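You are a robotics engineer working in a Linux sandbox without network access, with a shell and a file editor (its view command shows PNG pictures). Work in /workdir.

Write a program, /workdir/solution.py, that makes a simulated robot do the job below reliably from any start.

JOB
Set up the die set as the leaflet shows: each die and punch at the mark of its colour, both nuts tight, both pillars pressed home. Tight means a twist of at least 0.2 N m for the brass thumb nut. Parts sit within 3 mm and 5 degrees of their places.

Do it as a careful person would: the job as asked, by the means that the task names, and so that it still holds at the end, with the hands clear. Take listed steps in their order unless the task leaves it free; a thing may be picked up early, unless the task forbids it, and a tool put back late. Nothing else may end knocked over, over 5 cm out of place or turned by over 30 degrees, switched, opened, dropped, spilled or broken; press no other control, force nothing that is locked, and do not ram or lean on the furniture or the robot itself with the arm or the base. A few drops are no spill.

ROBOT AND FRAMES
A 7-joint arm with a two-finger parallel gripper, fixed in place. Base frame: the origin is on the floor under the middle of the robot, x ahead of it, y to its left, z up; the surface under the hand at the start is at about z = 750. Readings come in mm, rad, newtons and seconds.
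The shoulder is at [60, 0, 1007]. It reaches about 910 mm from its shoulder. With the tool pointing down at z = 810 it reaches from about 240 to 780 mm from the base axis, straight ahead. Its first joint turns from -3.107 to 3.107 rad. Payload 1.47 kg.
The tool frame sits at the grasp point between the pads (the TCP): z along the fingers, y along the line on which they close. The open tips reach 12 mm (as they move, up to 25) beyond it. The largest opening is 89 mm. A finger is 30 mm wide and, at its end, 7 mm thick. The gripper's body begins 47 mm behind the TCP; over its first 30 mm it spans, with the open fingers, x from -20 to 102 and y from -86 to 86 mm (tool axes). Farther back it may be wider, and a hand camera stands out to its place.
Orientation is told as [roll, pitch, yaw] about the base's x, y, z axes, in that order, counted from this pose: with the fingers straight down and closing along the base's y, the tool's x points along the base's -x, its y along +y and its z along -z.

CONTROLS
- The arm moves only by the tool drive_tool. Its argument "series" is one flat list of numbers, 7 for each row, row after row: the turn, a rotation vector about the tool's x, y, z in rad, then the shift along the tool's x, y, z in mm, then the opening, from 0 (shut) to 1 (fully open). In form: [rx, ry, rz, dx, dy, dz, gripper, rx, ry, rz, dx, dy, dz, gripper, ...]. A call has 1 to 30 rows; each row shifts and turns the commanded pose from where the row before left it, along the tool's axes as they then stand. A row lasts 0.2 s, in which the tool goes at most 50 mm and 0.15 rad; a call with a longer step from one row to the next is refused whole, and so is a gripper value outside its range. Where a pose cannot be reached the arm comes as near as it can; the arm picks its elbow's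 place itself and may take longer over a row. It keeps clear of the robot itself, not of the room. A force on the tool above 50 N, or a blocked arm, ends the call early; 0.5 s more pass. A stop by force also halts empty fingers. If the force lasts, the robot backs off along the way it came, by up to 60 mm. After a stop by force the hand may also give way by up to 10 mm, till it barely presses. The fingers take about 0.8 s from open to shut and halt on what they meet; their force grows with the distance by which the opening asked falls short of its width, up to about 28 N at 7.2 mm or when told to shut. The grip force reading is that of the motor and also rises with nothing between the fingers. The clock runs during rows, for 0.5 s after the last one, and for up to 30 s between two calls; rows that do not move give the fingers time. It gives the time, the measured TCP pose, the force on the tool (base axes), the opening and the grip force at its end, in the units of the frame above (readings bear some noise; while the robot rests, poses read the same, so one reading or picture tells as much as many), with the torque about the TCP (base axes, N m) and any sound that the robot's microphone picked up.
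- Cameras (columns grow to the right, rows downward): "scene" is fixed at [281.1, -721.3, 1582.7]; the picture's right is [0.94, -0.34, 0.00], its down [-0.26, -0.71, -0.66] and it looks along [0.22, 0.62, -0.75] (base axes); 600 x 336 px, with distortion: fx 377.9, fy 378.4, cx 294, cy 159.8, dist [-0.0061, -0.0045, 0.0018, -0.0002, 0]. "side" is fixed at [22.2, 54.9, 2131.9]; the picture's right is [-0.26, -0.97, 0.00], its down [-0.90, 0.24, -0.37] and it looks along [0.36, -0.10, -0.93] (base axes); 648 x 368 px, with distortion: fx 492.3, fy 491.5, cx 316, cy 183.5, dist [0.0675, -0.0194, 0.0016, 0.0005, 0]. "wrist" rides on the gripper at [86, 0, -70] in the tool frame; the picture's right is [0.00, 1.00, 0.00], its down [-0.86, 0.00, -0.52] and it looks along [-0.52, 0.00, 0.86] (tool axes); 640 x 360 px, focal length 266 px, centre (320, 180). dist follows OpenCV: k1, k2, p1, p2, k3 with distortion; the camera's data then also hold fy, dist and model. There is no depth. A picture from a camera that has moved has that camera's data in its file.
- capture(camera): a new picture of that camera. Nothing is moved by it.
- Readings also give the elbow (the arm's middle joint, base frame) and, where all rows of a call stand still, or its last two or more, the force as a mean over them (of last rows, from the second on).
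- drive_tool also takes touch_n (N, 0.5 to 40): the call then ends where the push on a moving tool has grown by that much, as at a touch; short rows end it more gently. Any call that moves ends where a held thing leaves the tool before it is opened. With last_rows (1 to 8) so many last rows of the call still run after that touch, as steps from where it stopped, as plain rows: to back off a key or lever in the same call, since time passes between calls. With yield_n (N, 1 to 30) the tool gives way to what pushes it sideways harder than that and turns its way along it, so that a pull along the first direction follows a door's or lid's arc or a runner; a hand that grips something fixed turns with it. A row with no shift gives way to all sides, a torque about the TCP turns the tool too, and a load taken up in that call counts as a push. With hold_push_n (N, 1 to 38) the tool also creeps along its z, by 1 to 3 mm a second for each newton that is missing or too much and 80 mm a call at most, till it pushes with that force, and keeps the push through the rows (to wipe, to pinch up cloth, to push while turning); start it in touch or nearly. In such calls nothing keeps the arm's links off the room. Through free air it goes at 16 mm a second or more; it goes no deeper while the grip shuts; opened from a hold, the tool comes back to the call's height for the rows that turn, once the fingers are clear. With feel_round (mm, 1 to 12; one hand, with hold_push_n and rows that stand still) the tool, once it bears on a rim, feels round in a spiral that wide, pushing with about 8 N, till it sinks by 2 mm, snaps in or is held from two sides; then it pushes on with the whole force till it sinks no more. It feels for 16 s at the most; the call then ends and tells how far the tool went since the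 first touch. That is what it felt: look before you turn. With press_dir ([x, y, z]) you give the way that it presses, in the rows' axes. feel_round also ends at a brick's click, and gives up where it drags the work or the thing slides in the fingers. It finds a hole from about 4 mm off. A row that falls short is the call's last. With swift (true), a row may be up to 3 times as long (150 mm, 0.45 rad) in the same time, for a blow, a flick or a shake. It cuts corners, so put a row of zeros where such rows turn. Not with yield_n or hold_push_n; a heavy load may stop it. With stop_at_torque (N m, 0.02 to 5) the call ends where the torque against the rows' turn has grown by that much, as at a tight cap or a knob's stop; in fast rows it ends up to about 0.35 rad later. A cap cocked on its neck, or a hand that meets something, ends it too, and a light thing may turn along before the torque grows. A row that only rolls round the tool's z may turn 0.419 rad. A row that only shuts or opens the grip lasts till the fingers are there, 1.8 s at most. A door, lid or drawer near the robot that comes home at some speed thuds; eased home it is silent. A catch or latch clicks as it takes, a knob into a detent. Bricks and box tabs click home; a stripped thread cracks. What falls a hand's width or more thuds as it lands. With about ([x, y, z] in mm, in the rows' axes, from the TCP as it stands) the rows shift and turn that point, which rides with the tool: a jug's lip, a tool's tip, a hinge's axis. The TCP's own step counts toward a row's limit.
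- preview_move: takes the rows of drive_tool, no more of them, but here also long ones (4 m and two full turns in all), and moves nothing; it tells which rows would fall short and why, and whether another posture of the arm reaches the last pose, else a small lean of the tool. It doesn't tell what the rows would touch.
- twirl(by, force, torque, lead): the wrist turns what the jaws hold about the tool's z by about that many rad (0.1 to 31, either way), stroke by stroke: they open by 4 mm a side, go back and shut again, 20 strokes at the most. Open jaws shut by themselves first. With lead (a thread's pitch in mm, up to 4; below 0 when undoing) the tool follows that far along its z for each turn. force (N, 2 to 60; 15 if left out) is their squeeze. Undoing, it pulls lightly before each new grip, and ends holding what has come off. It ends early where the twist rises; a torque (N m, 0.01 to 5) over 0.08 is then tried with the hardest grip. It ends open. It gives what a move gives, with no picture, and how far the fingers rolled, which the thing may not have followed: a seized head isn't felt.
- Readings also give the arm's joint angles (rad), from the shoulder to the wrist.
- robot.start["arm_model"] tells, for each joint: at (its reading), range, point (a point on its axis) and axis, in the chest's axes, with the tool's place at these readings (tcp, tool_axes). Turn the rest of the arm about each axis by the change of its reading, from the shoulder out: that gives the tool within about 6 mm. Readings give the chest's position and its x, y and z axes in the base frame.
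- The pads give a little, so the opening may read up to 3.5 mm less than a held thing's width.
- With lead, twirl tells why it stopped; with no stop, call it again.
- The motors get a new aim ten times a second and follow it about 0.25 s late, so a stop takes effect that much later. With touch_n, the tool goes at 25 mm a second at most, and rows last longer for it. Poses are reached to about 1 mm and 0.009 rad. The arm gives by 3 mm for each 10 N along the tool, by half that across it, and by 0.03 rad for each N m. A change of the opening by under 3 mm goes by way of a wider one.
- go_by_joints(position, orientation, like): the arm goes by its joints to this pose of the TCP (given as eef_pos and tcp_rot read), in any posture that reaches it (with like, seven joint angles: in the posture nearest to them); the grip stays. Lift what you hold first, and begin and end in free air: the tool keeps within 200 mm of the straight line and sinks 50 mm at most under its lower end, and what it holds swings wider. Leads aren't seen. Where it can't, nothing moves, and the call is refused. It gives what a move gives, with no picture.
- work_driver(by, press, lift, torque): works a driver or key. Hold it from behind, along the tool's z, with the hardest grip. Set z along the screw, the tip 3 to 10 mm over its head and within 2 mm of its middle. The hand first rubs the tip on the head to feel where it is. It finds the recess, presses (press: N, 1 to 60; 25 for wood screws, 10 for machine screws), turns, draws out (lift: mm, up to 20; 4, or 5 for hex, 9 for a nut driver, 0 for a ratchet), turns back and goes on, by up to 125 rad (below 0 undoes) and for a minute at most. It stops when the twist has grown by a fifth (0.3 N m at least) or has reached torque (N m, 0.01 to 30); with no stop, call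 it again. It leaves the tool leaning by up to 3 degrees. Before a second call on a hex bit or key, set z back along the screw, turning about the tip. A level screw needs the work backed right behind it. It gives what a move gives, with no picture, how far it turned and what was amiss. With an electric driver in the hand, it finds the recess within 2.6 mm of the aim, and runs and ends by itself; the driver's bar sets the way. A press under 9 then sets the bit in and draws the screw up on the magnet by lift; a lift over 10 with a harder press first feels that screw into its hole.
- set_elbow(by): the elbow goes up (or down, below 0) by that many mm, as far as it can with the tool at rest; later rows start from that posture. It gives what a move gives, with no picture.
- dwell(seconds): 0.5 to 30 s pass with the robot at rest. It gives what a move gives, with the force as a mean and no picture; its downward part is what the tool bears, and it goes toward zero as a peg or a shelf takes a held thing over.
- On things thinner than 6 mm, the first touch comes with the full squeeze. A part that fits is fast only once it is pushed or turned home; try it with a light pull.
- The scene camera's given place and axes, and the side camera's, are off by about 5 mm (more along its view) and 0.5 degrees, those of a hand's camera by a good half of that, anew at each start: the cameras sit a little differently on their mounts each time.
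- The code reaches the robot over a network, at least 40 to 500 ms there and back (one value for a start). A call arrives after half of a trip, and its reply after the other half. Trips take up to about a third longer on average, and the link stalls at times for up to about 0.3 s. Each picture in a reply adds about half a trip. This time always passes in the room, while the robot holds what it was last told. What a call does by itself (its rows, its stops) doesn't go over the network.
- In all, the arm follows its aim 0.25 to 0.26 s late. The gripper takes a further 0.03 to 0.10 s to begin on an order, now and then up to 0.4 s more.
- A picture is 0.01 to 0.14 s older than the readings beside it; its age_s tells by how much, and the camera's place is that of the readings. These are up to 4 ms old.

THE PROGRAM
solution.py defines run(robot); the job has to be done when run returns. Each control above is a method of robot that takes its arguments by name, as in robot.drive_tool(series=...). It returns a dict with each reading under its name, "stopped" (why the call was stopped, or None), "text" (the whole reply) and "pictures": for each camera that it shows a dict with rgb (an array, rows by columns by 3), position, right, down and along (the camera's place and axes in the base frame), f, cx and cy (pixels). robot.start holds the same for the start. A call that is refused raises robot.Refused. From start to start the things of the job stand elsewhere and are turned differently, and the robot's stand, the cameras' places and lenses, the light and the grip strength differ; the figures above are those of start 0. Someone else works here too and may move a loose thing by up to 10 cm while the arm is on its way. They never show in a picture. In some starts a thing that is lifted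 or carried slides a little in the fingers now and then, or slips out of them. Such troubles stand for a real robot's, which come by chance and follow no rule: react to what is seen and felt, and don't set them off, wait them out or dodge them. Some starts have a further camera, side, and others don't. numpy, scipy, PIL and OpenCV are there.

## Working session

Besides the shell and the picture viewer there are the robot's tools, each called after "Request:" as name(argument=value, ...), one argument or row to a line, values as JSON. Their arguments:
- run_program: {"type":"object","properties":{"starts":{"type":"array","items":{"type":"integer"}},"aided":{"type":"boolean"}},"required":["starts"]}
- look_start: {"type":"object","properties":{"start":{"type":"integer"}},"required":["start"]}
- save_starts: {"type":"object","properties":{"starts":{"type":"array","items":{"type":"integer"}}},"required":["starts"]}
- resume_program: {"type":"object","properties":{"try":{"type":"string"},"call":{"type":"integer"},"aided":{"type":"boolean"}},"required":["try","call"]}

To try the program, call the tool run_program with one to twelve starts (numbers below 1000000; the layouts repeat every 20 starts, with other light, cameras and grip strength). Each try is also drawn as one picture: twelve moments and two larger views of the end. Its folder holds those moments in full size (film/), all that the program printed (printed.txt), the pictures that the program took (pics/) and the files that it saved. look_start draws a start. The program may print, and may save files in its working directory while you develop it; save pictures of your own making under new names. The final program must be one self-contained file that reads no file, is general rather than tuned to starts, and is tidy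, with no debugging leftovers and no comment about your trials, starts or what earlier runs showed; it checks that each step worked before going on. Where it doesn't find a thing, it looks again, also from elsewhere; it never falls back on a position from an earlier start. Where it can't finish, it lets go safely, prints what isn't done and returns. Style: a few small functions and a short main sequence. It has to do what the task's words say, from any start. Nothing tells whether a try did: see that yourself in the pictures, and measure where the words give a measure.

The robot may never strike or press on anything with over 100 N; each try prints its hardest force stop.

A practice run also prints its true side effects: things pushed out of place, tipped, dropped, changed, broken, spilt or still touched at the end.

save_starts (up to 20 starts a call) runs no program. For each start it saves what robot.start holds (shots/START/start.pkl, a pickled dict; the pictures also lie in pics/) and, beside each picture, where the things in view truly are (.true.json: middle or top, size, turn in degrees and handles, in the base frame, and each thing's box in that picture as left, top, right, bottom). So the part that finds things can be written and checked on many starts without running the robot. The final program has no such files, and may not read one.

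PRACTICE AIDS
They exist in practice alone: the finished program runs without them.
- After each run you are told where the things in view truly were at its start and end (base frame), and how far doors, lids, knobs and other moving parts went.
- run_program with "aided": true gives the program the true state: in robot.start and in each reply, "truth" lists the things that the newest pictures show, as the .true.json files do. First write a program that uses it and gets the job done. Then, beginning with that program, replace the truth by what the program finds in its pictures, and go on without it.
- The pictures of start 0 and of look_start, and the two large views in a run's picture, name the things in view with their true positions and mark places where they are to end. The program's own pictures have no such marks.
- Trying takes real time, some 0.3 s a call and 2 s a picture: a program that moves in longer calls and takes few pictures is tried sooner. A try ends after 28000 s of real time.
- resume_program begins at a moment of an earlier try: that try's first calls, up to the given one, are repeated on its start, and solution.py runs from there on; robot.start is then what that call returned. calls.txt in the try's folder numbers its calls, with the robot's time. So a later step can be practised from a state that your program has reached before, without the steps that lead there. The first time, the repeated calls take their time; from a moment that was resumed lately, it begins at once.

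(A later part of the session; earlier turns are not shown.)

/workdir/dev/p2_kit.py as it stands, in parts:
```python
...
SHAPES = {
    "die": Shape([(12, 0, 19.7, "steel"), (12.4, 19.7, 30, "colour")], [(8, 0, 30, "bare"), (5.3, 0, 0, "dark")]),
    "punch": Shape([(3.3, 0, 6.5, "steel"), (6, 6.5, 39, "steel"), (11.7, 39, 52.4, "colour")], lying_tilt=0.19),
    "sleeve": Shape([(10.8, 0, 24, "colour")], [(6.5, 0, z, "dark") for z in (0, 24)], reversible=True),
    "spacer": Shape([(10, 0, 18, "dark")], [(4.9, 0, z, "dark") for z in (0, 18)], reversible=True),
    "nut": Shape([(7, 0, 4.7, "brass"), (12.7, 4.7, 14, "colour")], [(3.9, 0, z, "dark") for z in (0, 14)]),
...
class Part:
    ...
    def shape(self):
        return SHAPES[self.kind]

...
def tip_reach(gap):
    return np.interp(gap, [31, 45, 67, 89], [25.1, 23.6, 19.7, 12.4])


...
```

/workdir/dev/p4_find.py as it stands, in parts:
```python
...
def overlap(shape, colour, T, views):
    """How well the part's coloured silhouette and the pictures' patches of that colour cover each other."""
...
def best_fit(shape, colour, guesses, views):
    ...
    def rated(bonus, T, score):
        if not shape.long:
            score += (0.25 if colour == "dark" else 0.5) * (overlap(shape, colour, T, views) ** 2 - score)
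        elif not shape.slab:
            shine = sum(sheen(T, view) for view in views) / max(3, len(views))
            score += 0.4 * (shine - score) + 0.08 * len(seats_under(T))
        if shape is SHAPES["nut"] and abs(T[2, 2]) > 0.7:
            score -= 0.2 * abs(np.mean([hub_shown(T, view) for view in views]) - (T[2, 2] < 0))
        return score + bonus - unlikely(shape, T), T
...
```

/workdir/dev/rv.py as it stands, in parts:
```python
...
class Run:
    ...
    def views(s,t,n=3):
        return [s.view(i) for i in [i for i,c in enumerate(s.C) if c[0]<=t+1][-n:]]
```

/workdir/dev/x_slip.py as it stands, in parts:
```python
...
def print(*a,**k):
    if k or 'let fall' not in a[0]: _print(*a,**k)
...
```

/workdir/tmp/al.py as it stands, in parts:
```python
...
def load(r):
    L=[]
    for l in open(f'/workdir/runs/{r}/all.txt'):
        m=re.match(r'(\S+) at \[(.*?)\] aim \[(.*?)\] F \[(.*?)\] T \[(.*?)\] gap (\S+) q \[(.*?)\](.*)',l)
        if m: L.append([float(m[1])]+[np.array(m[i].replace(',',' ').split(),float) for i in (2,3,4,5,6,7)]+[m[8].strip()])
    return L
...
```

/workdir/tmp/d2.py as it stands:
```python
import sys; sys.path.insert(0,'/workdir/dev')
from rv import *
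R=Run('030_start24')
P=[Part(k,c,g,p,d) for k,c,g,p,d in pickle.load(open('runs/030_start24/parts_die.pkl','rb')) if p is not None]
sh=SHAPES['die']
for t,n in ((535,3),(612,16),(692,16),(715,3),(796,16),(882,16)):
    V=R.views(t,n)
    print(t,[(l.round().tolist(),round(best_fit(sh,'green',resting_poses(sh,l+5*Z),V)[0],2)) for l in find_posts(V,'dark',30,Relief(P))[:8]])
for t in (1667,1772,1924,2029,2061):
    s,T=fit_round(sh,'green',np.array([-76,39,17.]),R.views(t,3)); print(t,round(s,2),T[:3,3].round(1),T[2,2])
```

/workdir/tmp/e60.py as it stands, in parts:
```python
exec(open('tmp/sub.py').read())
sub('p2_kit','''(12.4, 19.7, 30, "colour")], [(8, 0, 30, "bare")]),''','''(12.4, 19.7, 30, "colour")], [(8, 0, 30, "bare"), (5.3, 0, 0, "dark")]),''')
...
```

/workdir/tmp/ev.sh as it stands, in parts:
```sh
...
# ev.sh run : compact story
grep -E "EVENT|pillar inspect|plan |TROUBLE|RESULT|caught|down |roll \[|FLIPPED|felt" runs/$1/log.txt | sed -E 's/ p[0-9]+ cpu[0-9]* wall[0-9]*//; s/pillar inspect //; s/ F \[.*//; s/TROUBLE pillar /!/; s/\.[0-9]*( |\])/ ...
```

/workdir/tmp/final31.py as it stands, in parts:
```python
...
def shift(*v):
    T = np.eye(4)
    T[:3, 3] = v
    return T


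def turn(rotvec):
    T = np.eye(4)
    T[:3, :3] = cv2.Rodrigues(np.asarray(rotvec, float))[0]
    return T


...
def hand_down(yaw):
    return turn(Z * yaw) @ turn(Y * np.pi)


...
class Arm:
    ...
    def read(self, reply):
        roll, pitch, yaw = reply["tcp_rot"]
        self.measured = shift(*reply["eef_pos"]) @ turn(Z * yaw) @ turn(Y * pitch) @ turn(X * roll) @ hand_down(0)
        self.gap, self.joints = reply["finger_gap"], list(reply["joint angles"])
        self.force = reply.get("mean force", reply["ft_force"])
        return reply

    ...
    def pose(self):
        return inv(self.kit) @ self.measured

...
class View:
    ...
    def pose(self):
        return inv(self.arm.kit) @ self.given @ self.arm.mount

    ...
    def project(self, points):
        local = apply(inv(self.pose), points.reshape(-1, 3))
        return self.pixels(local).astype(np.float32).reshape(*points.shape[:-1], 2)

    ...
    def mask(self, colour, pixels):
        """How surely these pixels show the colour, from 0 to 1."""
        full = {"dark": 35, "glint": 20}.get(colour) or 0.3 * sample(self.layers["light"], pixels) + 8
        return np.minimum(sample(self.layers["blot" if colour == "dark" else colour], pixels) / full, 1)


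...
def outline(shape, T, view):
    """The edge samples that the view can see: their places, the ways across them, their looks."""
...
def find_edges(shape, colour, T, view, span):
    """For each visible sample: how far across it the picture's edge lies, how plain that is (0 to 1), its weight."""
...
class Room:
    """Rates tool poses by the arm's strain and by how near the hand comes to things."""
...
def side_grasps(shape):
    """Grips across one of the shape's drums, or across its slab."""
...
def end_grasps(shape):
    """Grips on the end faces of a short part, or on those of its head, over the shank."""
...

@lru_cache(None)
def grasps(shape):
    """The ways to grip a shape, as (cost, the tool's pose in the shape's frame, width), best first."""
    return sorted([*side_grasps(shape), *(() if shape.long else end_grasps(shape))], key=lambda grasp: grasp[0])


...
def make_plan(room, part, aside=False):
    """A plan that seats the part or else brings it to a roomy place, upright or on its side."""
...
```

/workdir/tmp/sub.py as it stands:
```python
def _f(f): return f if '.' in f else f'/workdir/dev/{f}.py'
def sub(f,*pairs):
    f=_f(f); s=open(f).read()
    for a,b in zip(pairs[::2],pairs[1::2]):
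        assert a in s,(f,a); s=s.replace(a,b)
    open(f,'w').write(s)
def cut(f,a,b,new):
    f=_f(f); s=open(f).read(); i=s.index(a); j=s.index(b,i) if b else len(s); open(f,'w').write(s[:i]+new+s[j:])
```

```bash
cd /workdir && cat > tmp/d3.py <<'E'
import sys; sys.path.insert(0,'/workdir/dev')
from rv import *
R=Run('030_start24'); sh=SHAPES['die']; T=shift(-76.2,39.5,42.2)@turn(Y*np.pi); ims=[]
for t in (1667,1924):
    for v in R.views(t,3):
        p,a,o,pl,w=find_edges(sh,'green',T,v,2); _,_,lk=outline(sh,T,v)
        print(t,{str(k):(int((lk==k).sum()),round(float(pl[lk==k].mean()),2),round(float(np.median(o[lk==k])),1)) for k in set(lk)},round(overlap(sh,'green',T,[v]),2))
        c=v.project(T[:3,3][None]-15*Z)[0].round().astype(int); S=6
        px=np.float32(np.indices((640,360)).T)
        for img in (v.rgb,np.uint8(np.dstack([v.mask('green',px)*255]*3))):
            im=cv2.resize(np.ascontiguousarray(img[c[1]-28:c[1]+28,c[0]-28:c[0]+28]),None,fx=S,fy=S,interpolation=cv2.INTER_CUBIC)
            for q,k in zip(v.project(p),lk): cv2.circle(im,tuple(((q-c+28.5)*S).astype(int).tolist()),2,(255,0,0) if k=='colour' else (255,255,0),-1)
            ims.append(Image.fromarray(im))
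W=Image.new('RGB',(336*4,336*3))
for k,i in enumerate(ims): W.paste(i,(k%4*336,k//4*336))
W.save('tmp/a.png')
E
python3 tmp/d3.py
```

```text
1667 {'dark': (16, 1.0, -0.5), 'colour': (19, 0.26, -1.2), 'steel': (36, 0.99, -1.0)} 0.13
1667 {'dark': (16, 1.0, -0.5), 'colour': (20, 0.52, -0.4), 'steel': (36, 0.98, -0.2)} 0.63
1667 {'dark': (16, 1.0, -0.4), 'colour': (19, 0.14, -1.3), 'steel': (36, 1.0, -0.6)} 0.01
1924 {'dark': (16, 1.0, -0.5), 'colour': (18, 0.03, -1.3), 'steel': (36, 1.0, -0.2)} 0.0
1924 {'dark': (16, 1.0, -0.5), 'colour': (19, 0.29, -1.3), 'steel': (36, 0.98, -0.4)} 0.02
1924 {'dark': (16, 1.0, -0.6), 'colour': (20, 0.5, -0.6), 'steel': (36, 0.96, -0.8)} 0.53
```

View /workdir/tmp/a.png

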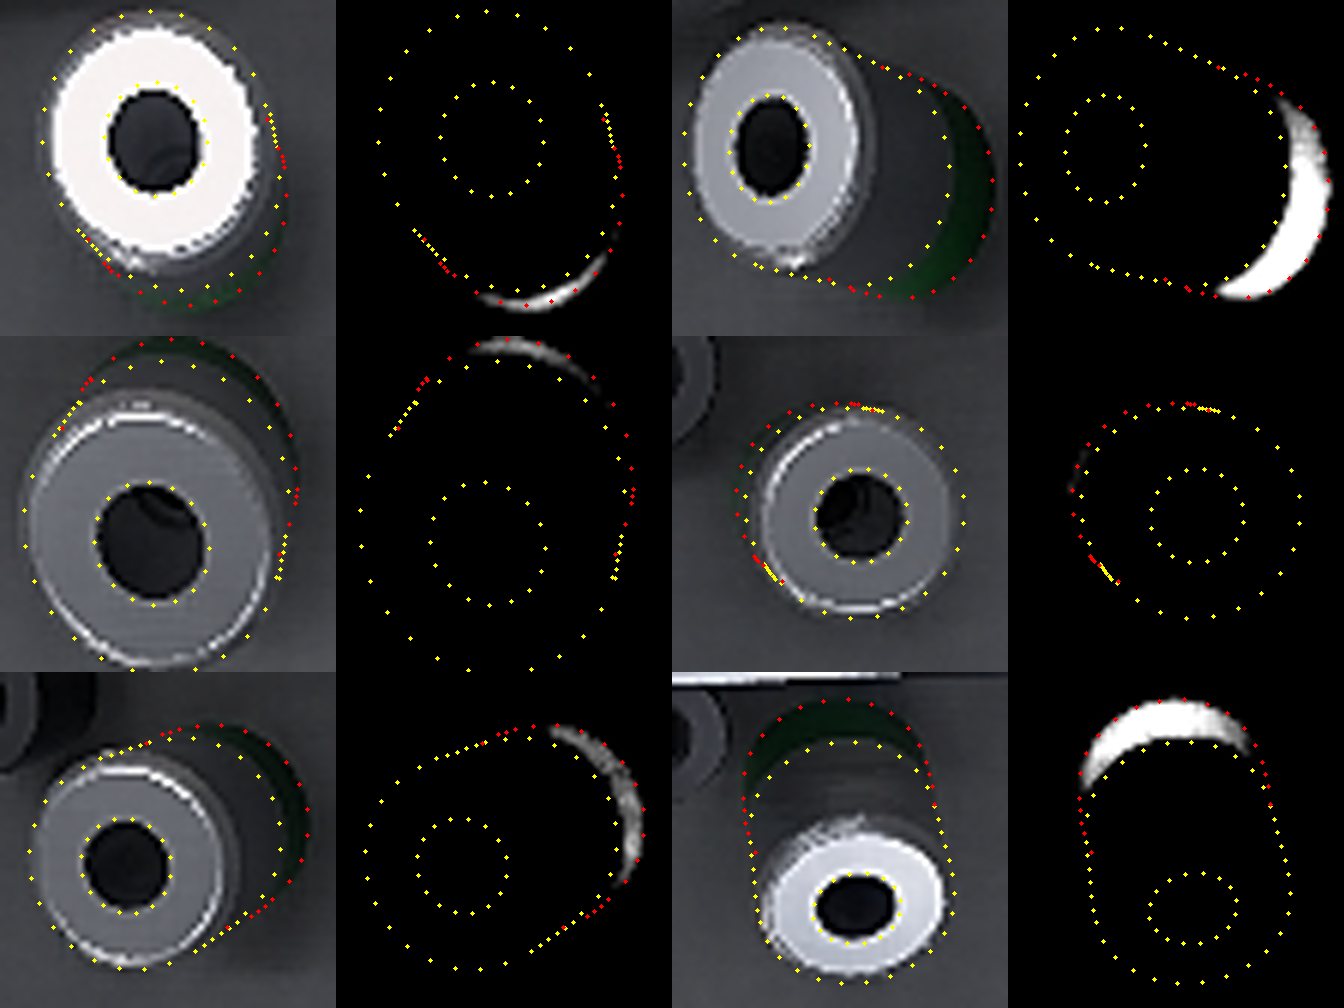

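```bash
cd /workdir && python3 - <<'E'
exec(open('tmp/sub.py').read())
sub('p2_kit','(5.3, 0, 0, "dark")','(4.9, 0, 0, "dark")')
sub('p4_find','''            score += (0.25 if colour == "dark" else 0.5) * (overlap(shape, colour, T, views) ** 2 - score)''','''            dim = colour == "dark" or shape is SHAPES["die"] and T[2, 2] < -0.9
            score += (0.25 if dim else 0.5) * (overlap(shape, colour, T, views) ** 2 - score)''')
E
python3 tmp/d2.py | sed 's/np.float64//g' | cut -c1-200; grep -A4 "plate inspect" runs/029_start130/log.txt | cut -c1-150; cat tmp/t4.py; cat tmp/allplans.sh; grep -h -A1 "plate inspect" runs/030_*/log.txt | sed -e 's/ cpu[0-9]* wall[0-9]*//; s/  */ /g' | grep -v "^--" | grep inspect | awk '!/\[ ?-?0\.[0-9]* /' | cut -c1-100 | sort -k3,7 -u | head -60
```

```text
535 [([4.0, -10.0, 33.0], (0.07)), ([4.0, 12.0, 48.0], (0.08)), ([-76.0, 40.0, 12.0], (0.52)), ([-38.0, 162.0, 9.0], (0.11)), ([-72.0, 222.0, 9.0], (0.09)), ([2.0, -40.0, 36.0], (0.14)), ([68.0, -106.
612 [([-76.0, 40.0, 12.0], (0.68)), ([-156.0, 250.0, 12.0], (0.37)), ([2.0, -28.0, 33.0], (0.02)), ([148.0, 178.0, 44.0], (0.06)), ([146.0, 154.0, 41.0], (0.05)), ([0.0, -6.0, 33.0], (0.04)), ([-136.0
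692 [([-156.0, 250.0, 12.0], (0.38)), ([-76.0, 40.0, 12.0], (0.53)), ([-2.0, -22.0, 33.0], (0.05)), ([-190.0, 410.0, 0.0], (0.19)), ([4.0, 18.0, 48.0], (0.08)), ([-140.0, 56.0, 12.0], (0.14)), ([148.0
715 [([2.0, -24.0, 33.0], (0.16)), ([4.0, 14.0, 48.0], (0.08)), ([-72.0, 222.0, 9.0], (0.11)), ([-38.0, 162.0, 9.0], (0.1)), ([2.0, 42.0, 33.0], (0.12)), ([68.0, -106.0, 12.0], (0.16)), ([42.0, 176.0,
796 [([-156.0, 250.0, 12.0], (0.37)), ([-76.0, 40.0, 12.0], (0.6)), ([2.0, -30.0, 33.0], (0.05)), ([146.0, 154.0, 41.0], (0.06)), ([0.0, -8.0, 33.0], (0.08)), ([148.0, 178.0, 44.0], (0.06)), ([-134.0,
882 [([-156.0, 250.0, 12.0], (0.37)), ([-76.0, 40.0, 12.0], (0.54)), ([-2.0, -22.0, 33.0], (0.03)), ([-190.0, 410.0, 0.0], (0.18)), ([144.0, 172.0, 44.0], (0.07)), ([4.0, 18.0, 48.0], (0.08)), ([-138.
1667 0.51 [-76.2  39.5  42.2] -1.0
1772 0.52 [-76.2  39.5  42.2] -1.0
1924 0.51 [-76.2  39.5  42.2] -1.0
2029 0.49 [-76.1  39.5  42.2] -1.0
2061 0.5 [-76.3  39.4  42.2] -1.0
[805s p113 cpu145 wall1075] guide plate inspect [-137.5 -282.1   20.9] tilt 0
  plan 0.3 w 48 pitch 0.0 lean 0.0 0.0 to [ 0.  0. 54.] 1.0
   at take 823.4 [ 0.7 -0.  -0.1] F [ 0.8 -0.1  0.7] gap 55.1  
   down 837.7 [ 0.3 -0.6  0.7] F [-0.7  0.1 -2.4] gap 47.9 stopped in row 14: the force on the tool changed by as much as was ask 
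  bar 0.73
[857s p116 cpu157 wall1137] guide plate inspect [-0.1 -0.5 54.5] tilt 0
  round nut 0.86
[880s p119 cpu158 wall1153] nut inspect [ -54.5 -311.8   14.3] tilt 0
  plan 0.4 w 25.4 pitch 0.0 lean 0.0 0.0 to [ 0.  88.  73.5] 1.0
   at take 889.1 [-0.3 -0.4  0.3] F [-0.1  0.6 -1. ] gap 31.8  
--
[2331s p208 cpu221 wall3051] striker plate inspect [-237.1   48.1    7.8] tilt 4
  plan 0.7 w 44 pitch 10.0 lean 7.0 10.0 to [  0.  -0. 104.] 1.0
   at take 2349.1 [ 0.1 -0.2  0.6] F [-0.6  0.   0.4] gap 50.3  
   down 2364.1 [ 0.4 -0.2 -1.2] F [ 0.3 -1.  -2.1] gap 44.1 stopped in row 13: the force on the tool changed by as much as was ask 
  bar 0.69
[2383s p211 cpu231 wall3114] striker plate inspect [ -0.1  -0.5 102.9] tilt 0
import sys; sys.path.insert(0,'dev')
import off
from off import *
def play(a,steps,leaf,show=5):
    P=[p for st in steps for p in st]+[Part('leaflet','paper',None,leaf,True)]; out=[]
    for st in steps:
        todo=sorted(st,key=lambda p:p.pose[2,2]>.9); fails=0
        while todo and fails<12:
            p=todo[0]; t=time.time()
            pl=make_plan(Room(a,[q for q in P if q is not p]),p)
            if not pl:
                out.append(f'NONE {p} {p.head.round()} {p.pose[:3,2]}')
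                dist=lambda o:norm((apply(o.pose,o.shape.points)-p.head)[:,:2],axis=1).min()
                near=sorted((q for q in P if q is not p and not q.done and dist(q)<120),key=dist)
                for n,q in enumerate(near,1):
                    if make_plan(Room(a,[r for r in P if r not in [p]+near[:n]]),p):
                        pl=make_plan(Room(a,[r for r in P if r is not q]),q,q.kind!=p.kind)
                        if pl: p=q; break
                else:
                    try:
                        tool,st_=plan_roll(Room(a,[q for q in P if q is not p]),p); p.pose=shift(*st_/2)@p.pose; out.append(f'ROLL {st_}'); fails+=2
                    except Trouble: todo=todo[1:]+todo[:1]; fails+=6
                    continue
            lean=[round(np.degrees(np.arccos(-T[2,2].clip(-1,1)))) for T in (pl.grasp,pl.take,pl.leave)]
            end=pl.leave@inv(pl.grasp)
            if pl.cost>show or not pl.final or time.time()-t>8: out.append(f'{p} {pl.cost:.1f} w{pl.width} {lean} {"d%.0f"%(end[2,3]-p.goal[2,3]) if pl.final else "STOP"+str(end[[0,1,2,2],[3,3,3,2]].round().astype(int))} {time.time()-t:.0f}s')
            if pl.final: todo.remove(p); p.pose=p.goal; p.done=True
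            else:
                low=p.shape.lowest(end); p.pose=shift(0,0,(12 if low>11 else 0)-low)@end; fails+=1; p.stops+=1
        for p in todo: p.pose=p.goal; out.append(f'FAILED {p}')
    return out
if __name__=='__main__':
  for s in sys.argv[1:]:
    kit,S=pickle.load(open(f'tmp/lay{s}.pkl','rb')); a=Fake(); a.kit=kit; t0=time.time()
    print(s,' | '.join(play(a,[[Part(*p) for p in st] for st in S],pickle.load(open('tmp/leaflets.pkl','rb'))[int(s)])),round(time.time()-t0),flush=True)
cd /workdir; OMP_NUM_THREADS=1 python3 tmp/t4.py 0 1 2 3 4 5 6 7 8 > tmp/o1.txt 2>&1 & OMP_NUM_THREADS=1 python3 tmp/t4.py 9 11 12 14 15 16 17 18 19 > tmp/o2.txt 2>&1; wait; cat tmp/o1.txt tmp/o2.txt | sed -e 's/STOP\[[^]]* \([0-9]\)\]/S\1/g; s/ [0-9]*s |/ |/g; s/99999*//g; s/, /,/g'
```

```bash
cd /workdir && python3 - <<'E'
exec(open('tmp/sub.py').read())
sub('p5_plan','''@lru_cache(None)
def grasps(shape):''','''def makeshift_grasps(shape):
    """Grips for a plate that lies awkwardly: off its middle, on two opposite edges, or by its knob."""
    def tool(y, z, facing, pitch, depth, width):
        return shift(0, y, z) @ facing @ turn(Y * pitch) @ shift(0, 0, depth - tip_reach(width))
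    pitches, diagonal = np.radians(range(-40, 41, 10)), np.arctan2(12, shape.width)
    for y, cant, pitch, depth in product(range(-48, 49, 16), (0, diagonal, -diagonal), pitches, (4, 6)):
        width = shape.width / np.cos(cant)
        G = tool(y, 6, hand_down(np.pi / 2) @ turn(X * cant), pitch, depth, width)
        yield 6 + abs(y) / 30 + 20 * abs(cant) + abs(pitch) - depth / 4, G, width
    for (radius, _, top, _), yaw, pitch in product(shape.drums, np.radians(range(0, 180, 30)), pitches):
        yield 5 + abs(pitch), tool(0, top - 12, hand_down(yaw), pitch, 8, 2 * radius), 2 * radius


@lru_cache(None)
def grasps(shape):''',
'''    return sorted([*side_grasps(shape), *(() if shape.long else end_grasps(shape))], key=lambda grasp: grasp[0])''',
'''    others = makeshift_grasps(shape) if shape.slab else () if shape.long else end_grasps(shape)
    return sorted([*side_grasps(shape), *others], key=lambda grasp: grasp[0])''')
E
cat > tmp/d4.py <<'E'
import sys; sys.path.insert(0,'/workdir/dev')
from rv import *
def show(pl):
    if not pl: return None
    end=pl.leave@inv(pl.grasp)
    return (round(pl.cost,1),round(pl.width,1),pl.grasp[:3,3].round(),[round(np.degrees(np.arccos(-T[2,2].clip(-1,1)))) for T in (pl.grasp,pl.take,pl.leave)],end[:3,3].round(),end[2,2].round(1))
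if __name__=='__main__':
  for r,k in (('030_start29','guide plate'),('030_start35','striker plate'),('030_start37','striker plate'),('030_start23','nut'),('030_start24','die')):
    R=Run(r); P=[Part(*q) for q in pickle.load(open(f'runs/{r}/parts_{k}.pkl','rb'))]
    p=[q for q in P if q.kind==k and not q.done][0]
    if k=='die': p.pose=shift(-76,39.5,42)@turn(Y*np.pi)
    t=time.time(); print(r,p,p.pose[:3,3].round(),show(make_plan(Room(R.a,[q for q in P if q is not p]),p)),round(time.time()-t))
E
python3 tmp/d4.py
```

```text
030_start29 guide plate [-105.  -20.   25.] (np.float64(12.0), np.float64(49.5), array([ -5., -16.,  24.]), [14, 17, 14], array([ 0.,  0., 54.]), np.float64(1.0)) 1
030_start35 striker plate [ 89. -75.  12.] (np.float64(5.0), 25.0, array([ 3.,  0., 47.]), [10, 10, 10], array([ -0.,  -0., 104.]), np.float64(1.0)) 1
030_start37 striker plate [-116.  -16.   25.] (np.float64(7.0), 25.0, array([ 5., -3., 46.]), [20, 17, 20], array([  0.,   0., 104.]), np.float64(1.0)) 0
030_start23 nut [ 0. 88. 80.] None 1
030_start24 green die [-76.  40.  42.] (np.float64(14.5), 24, array([ -0., -20.,  -2.]), [120, 60, 30], array([-120.,  155.,   25.]), np.float64(0.0)) 13
```

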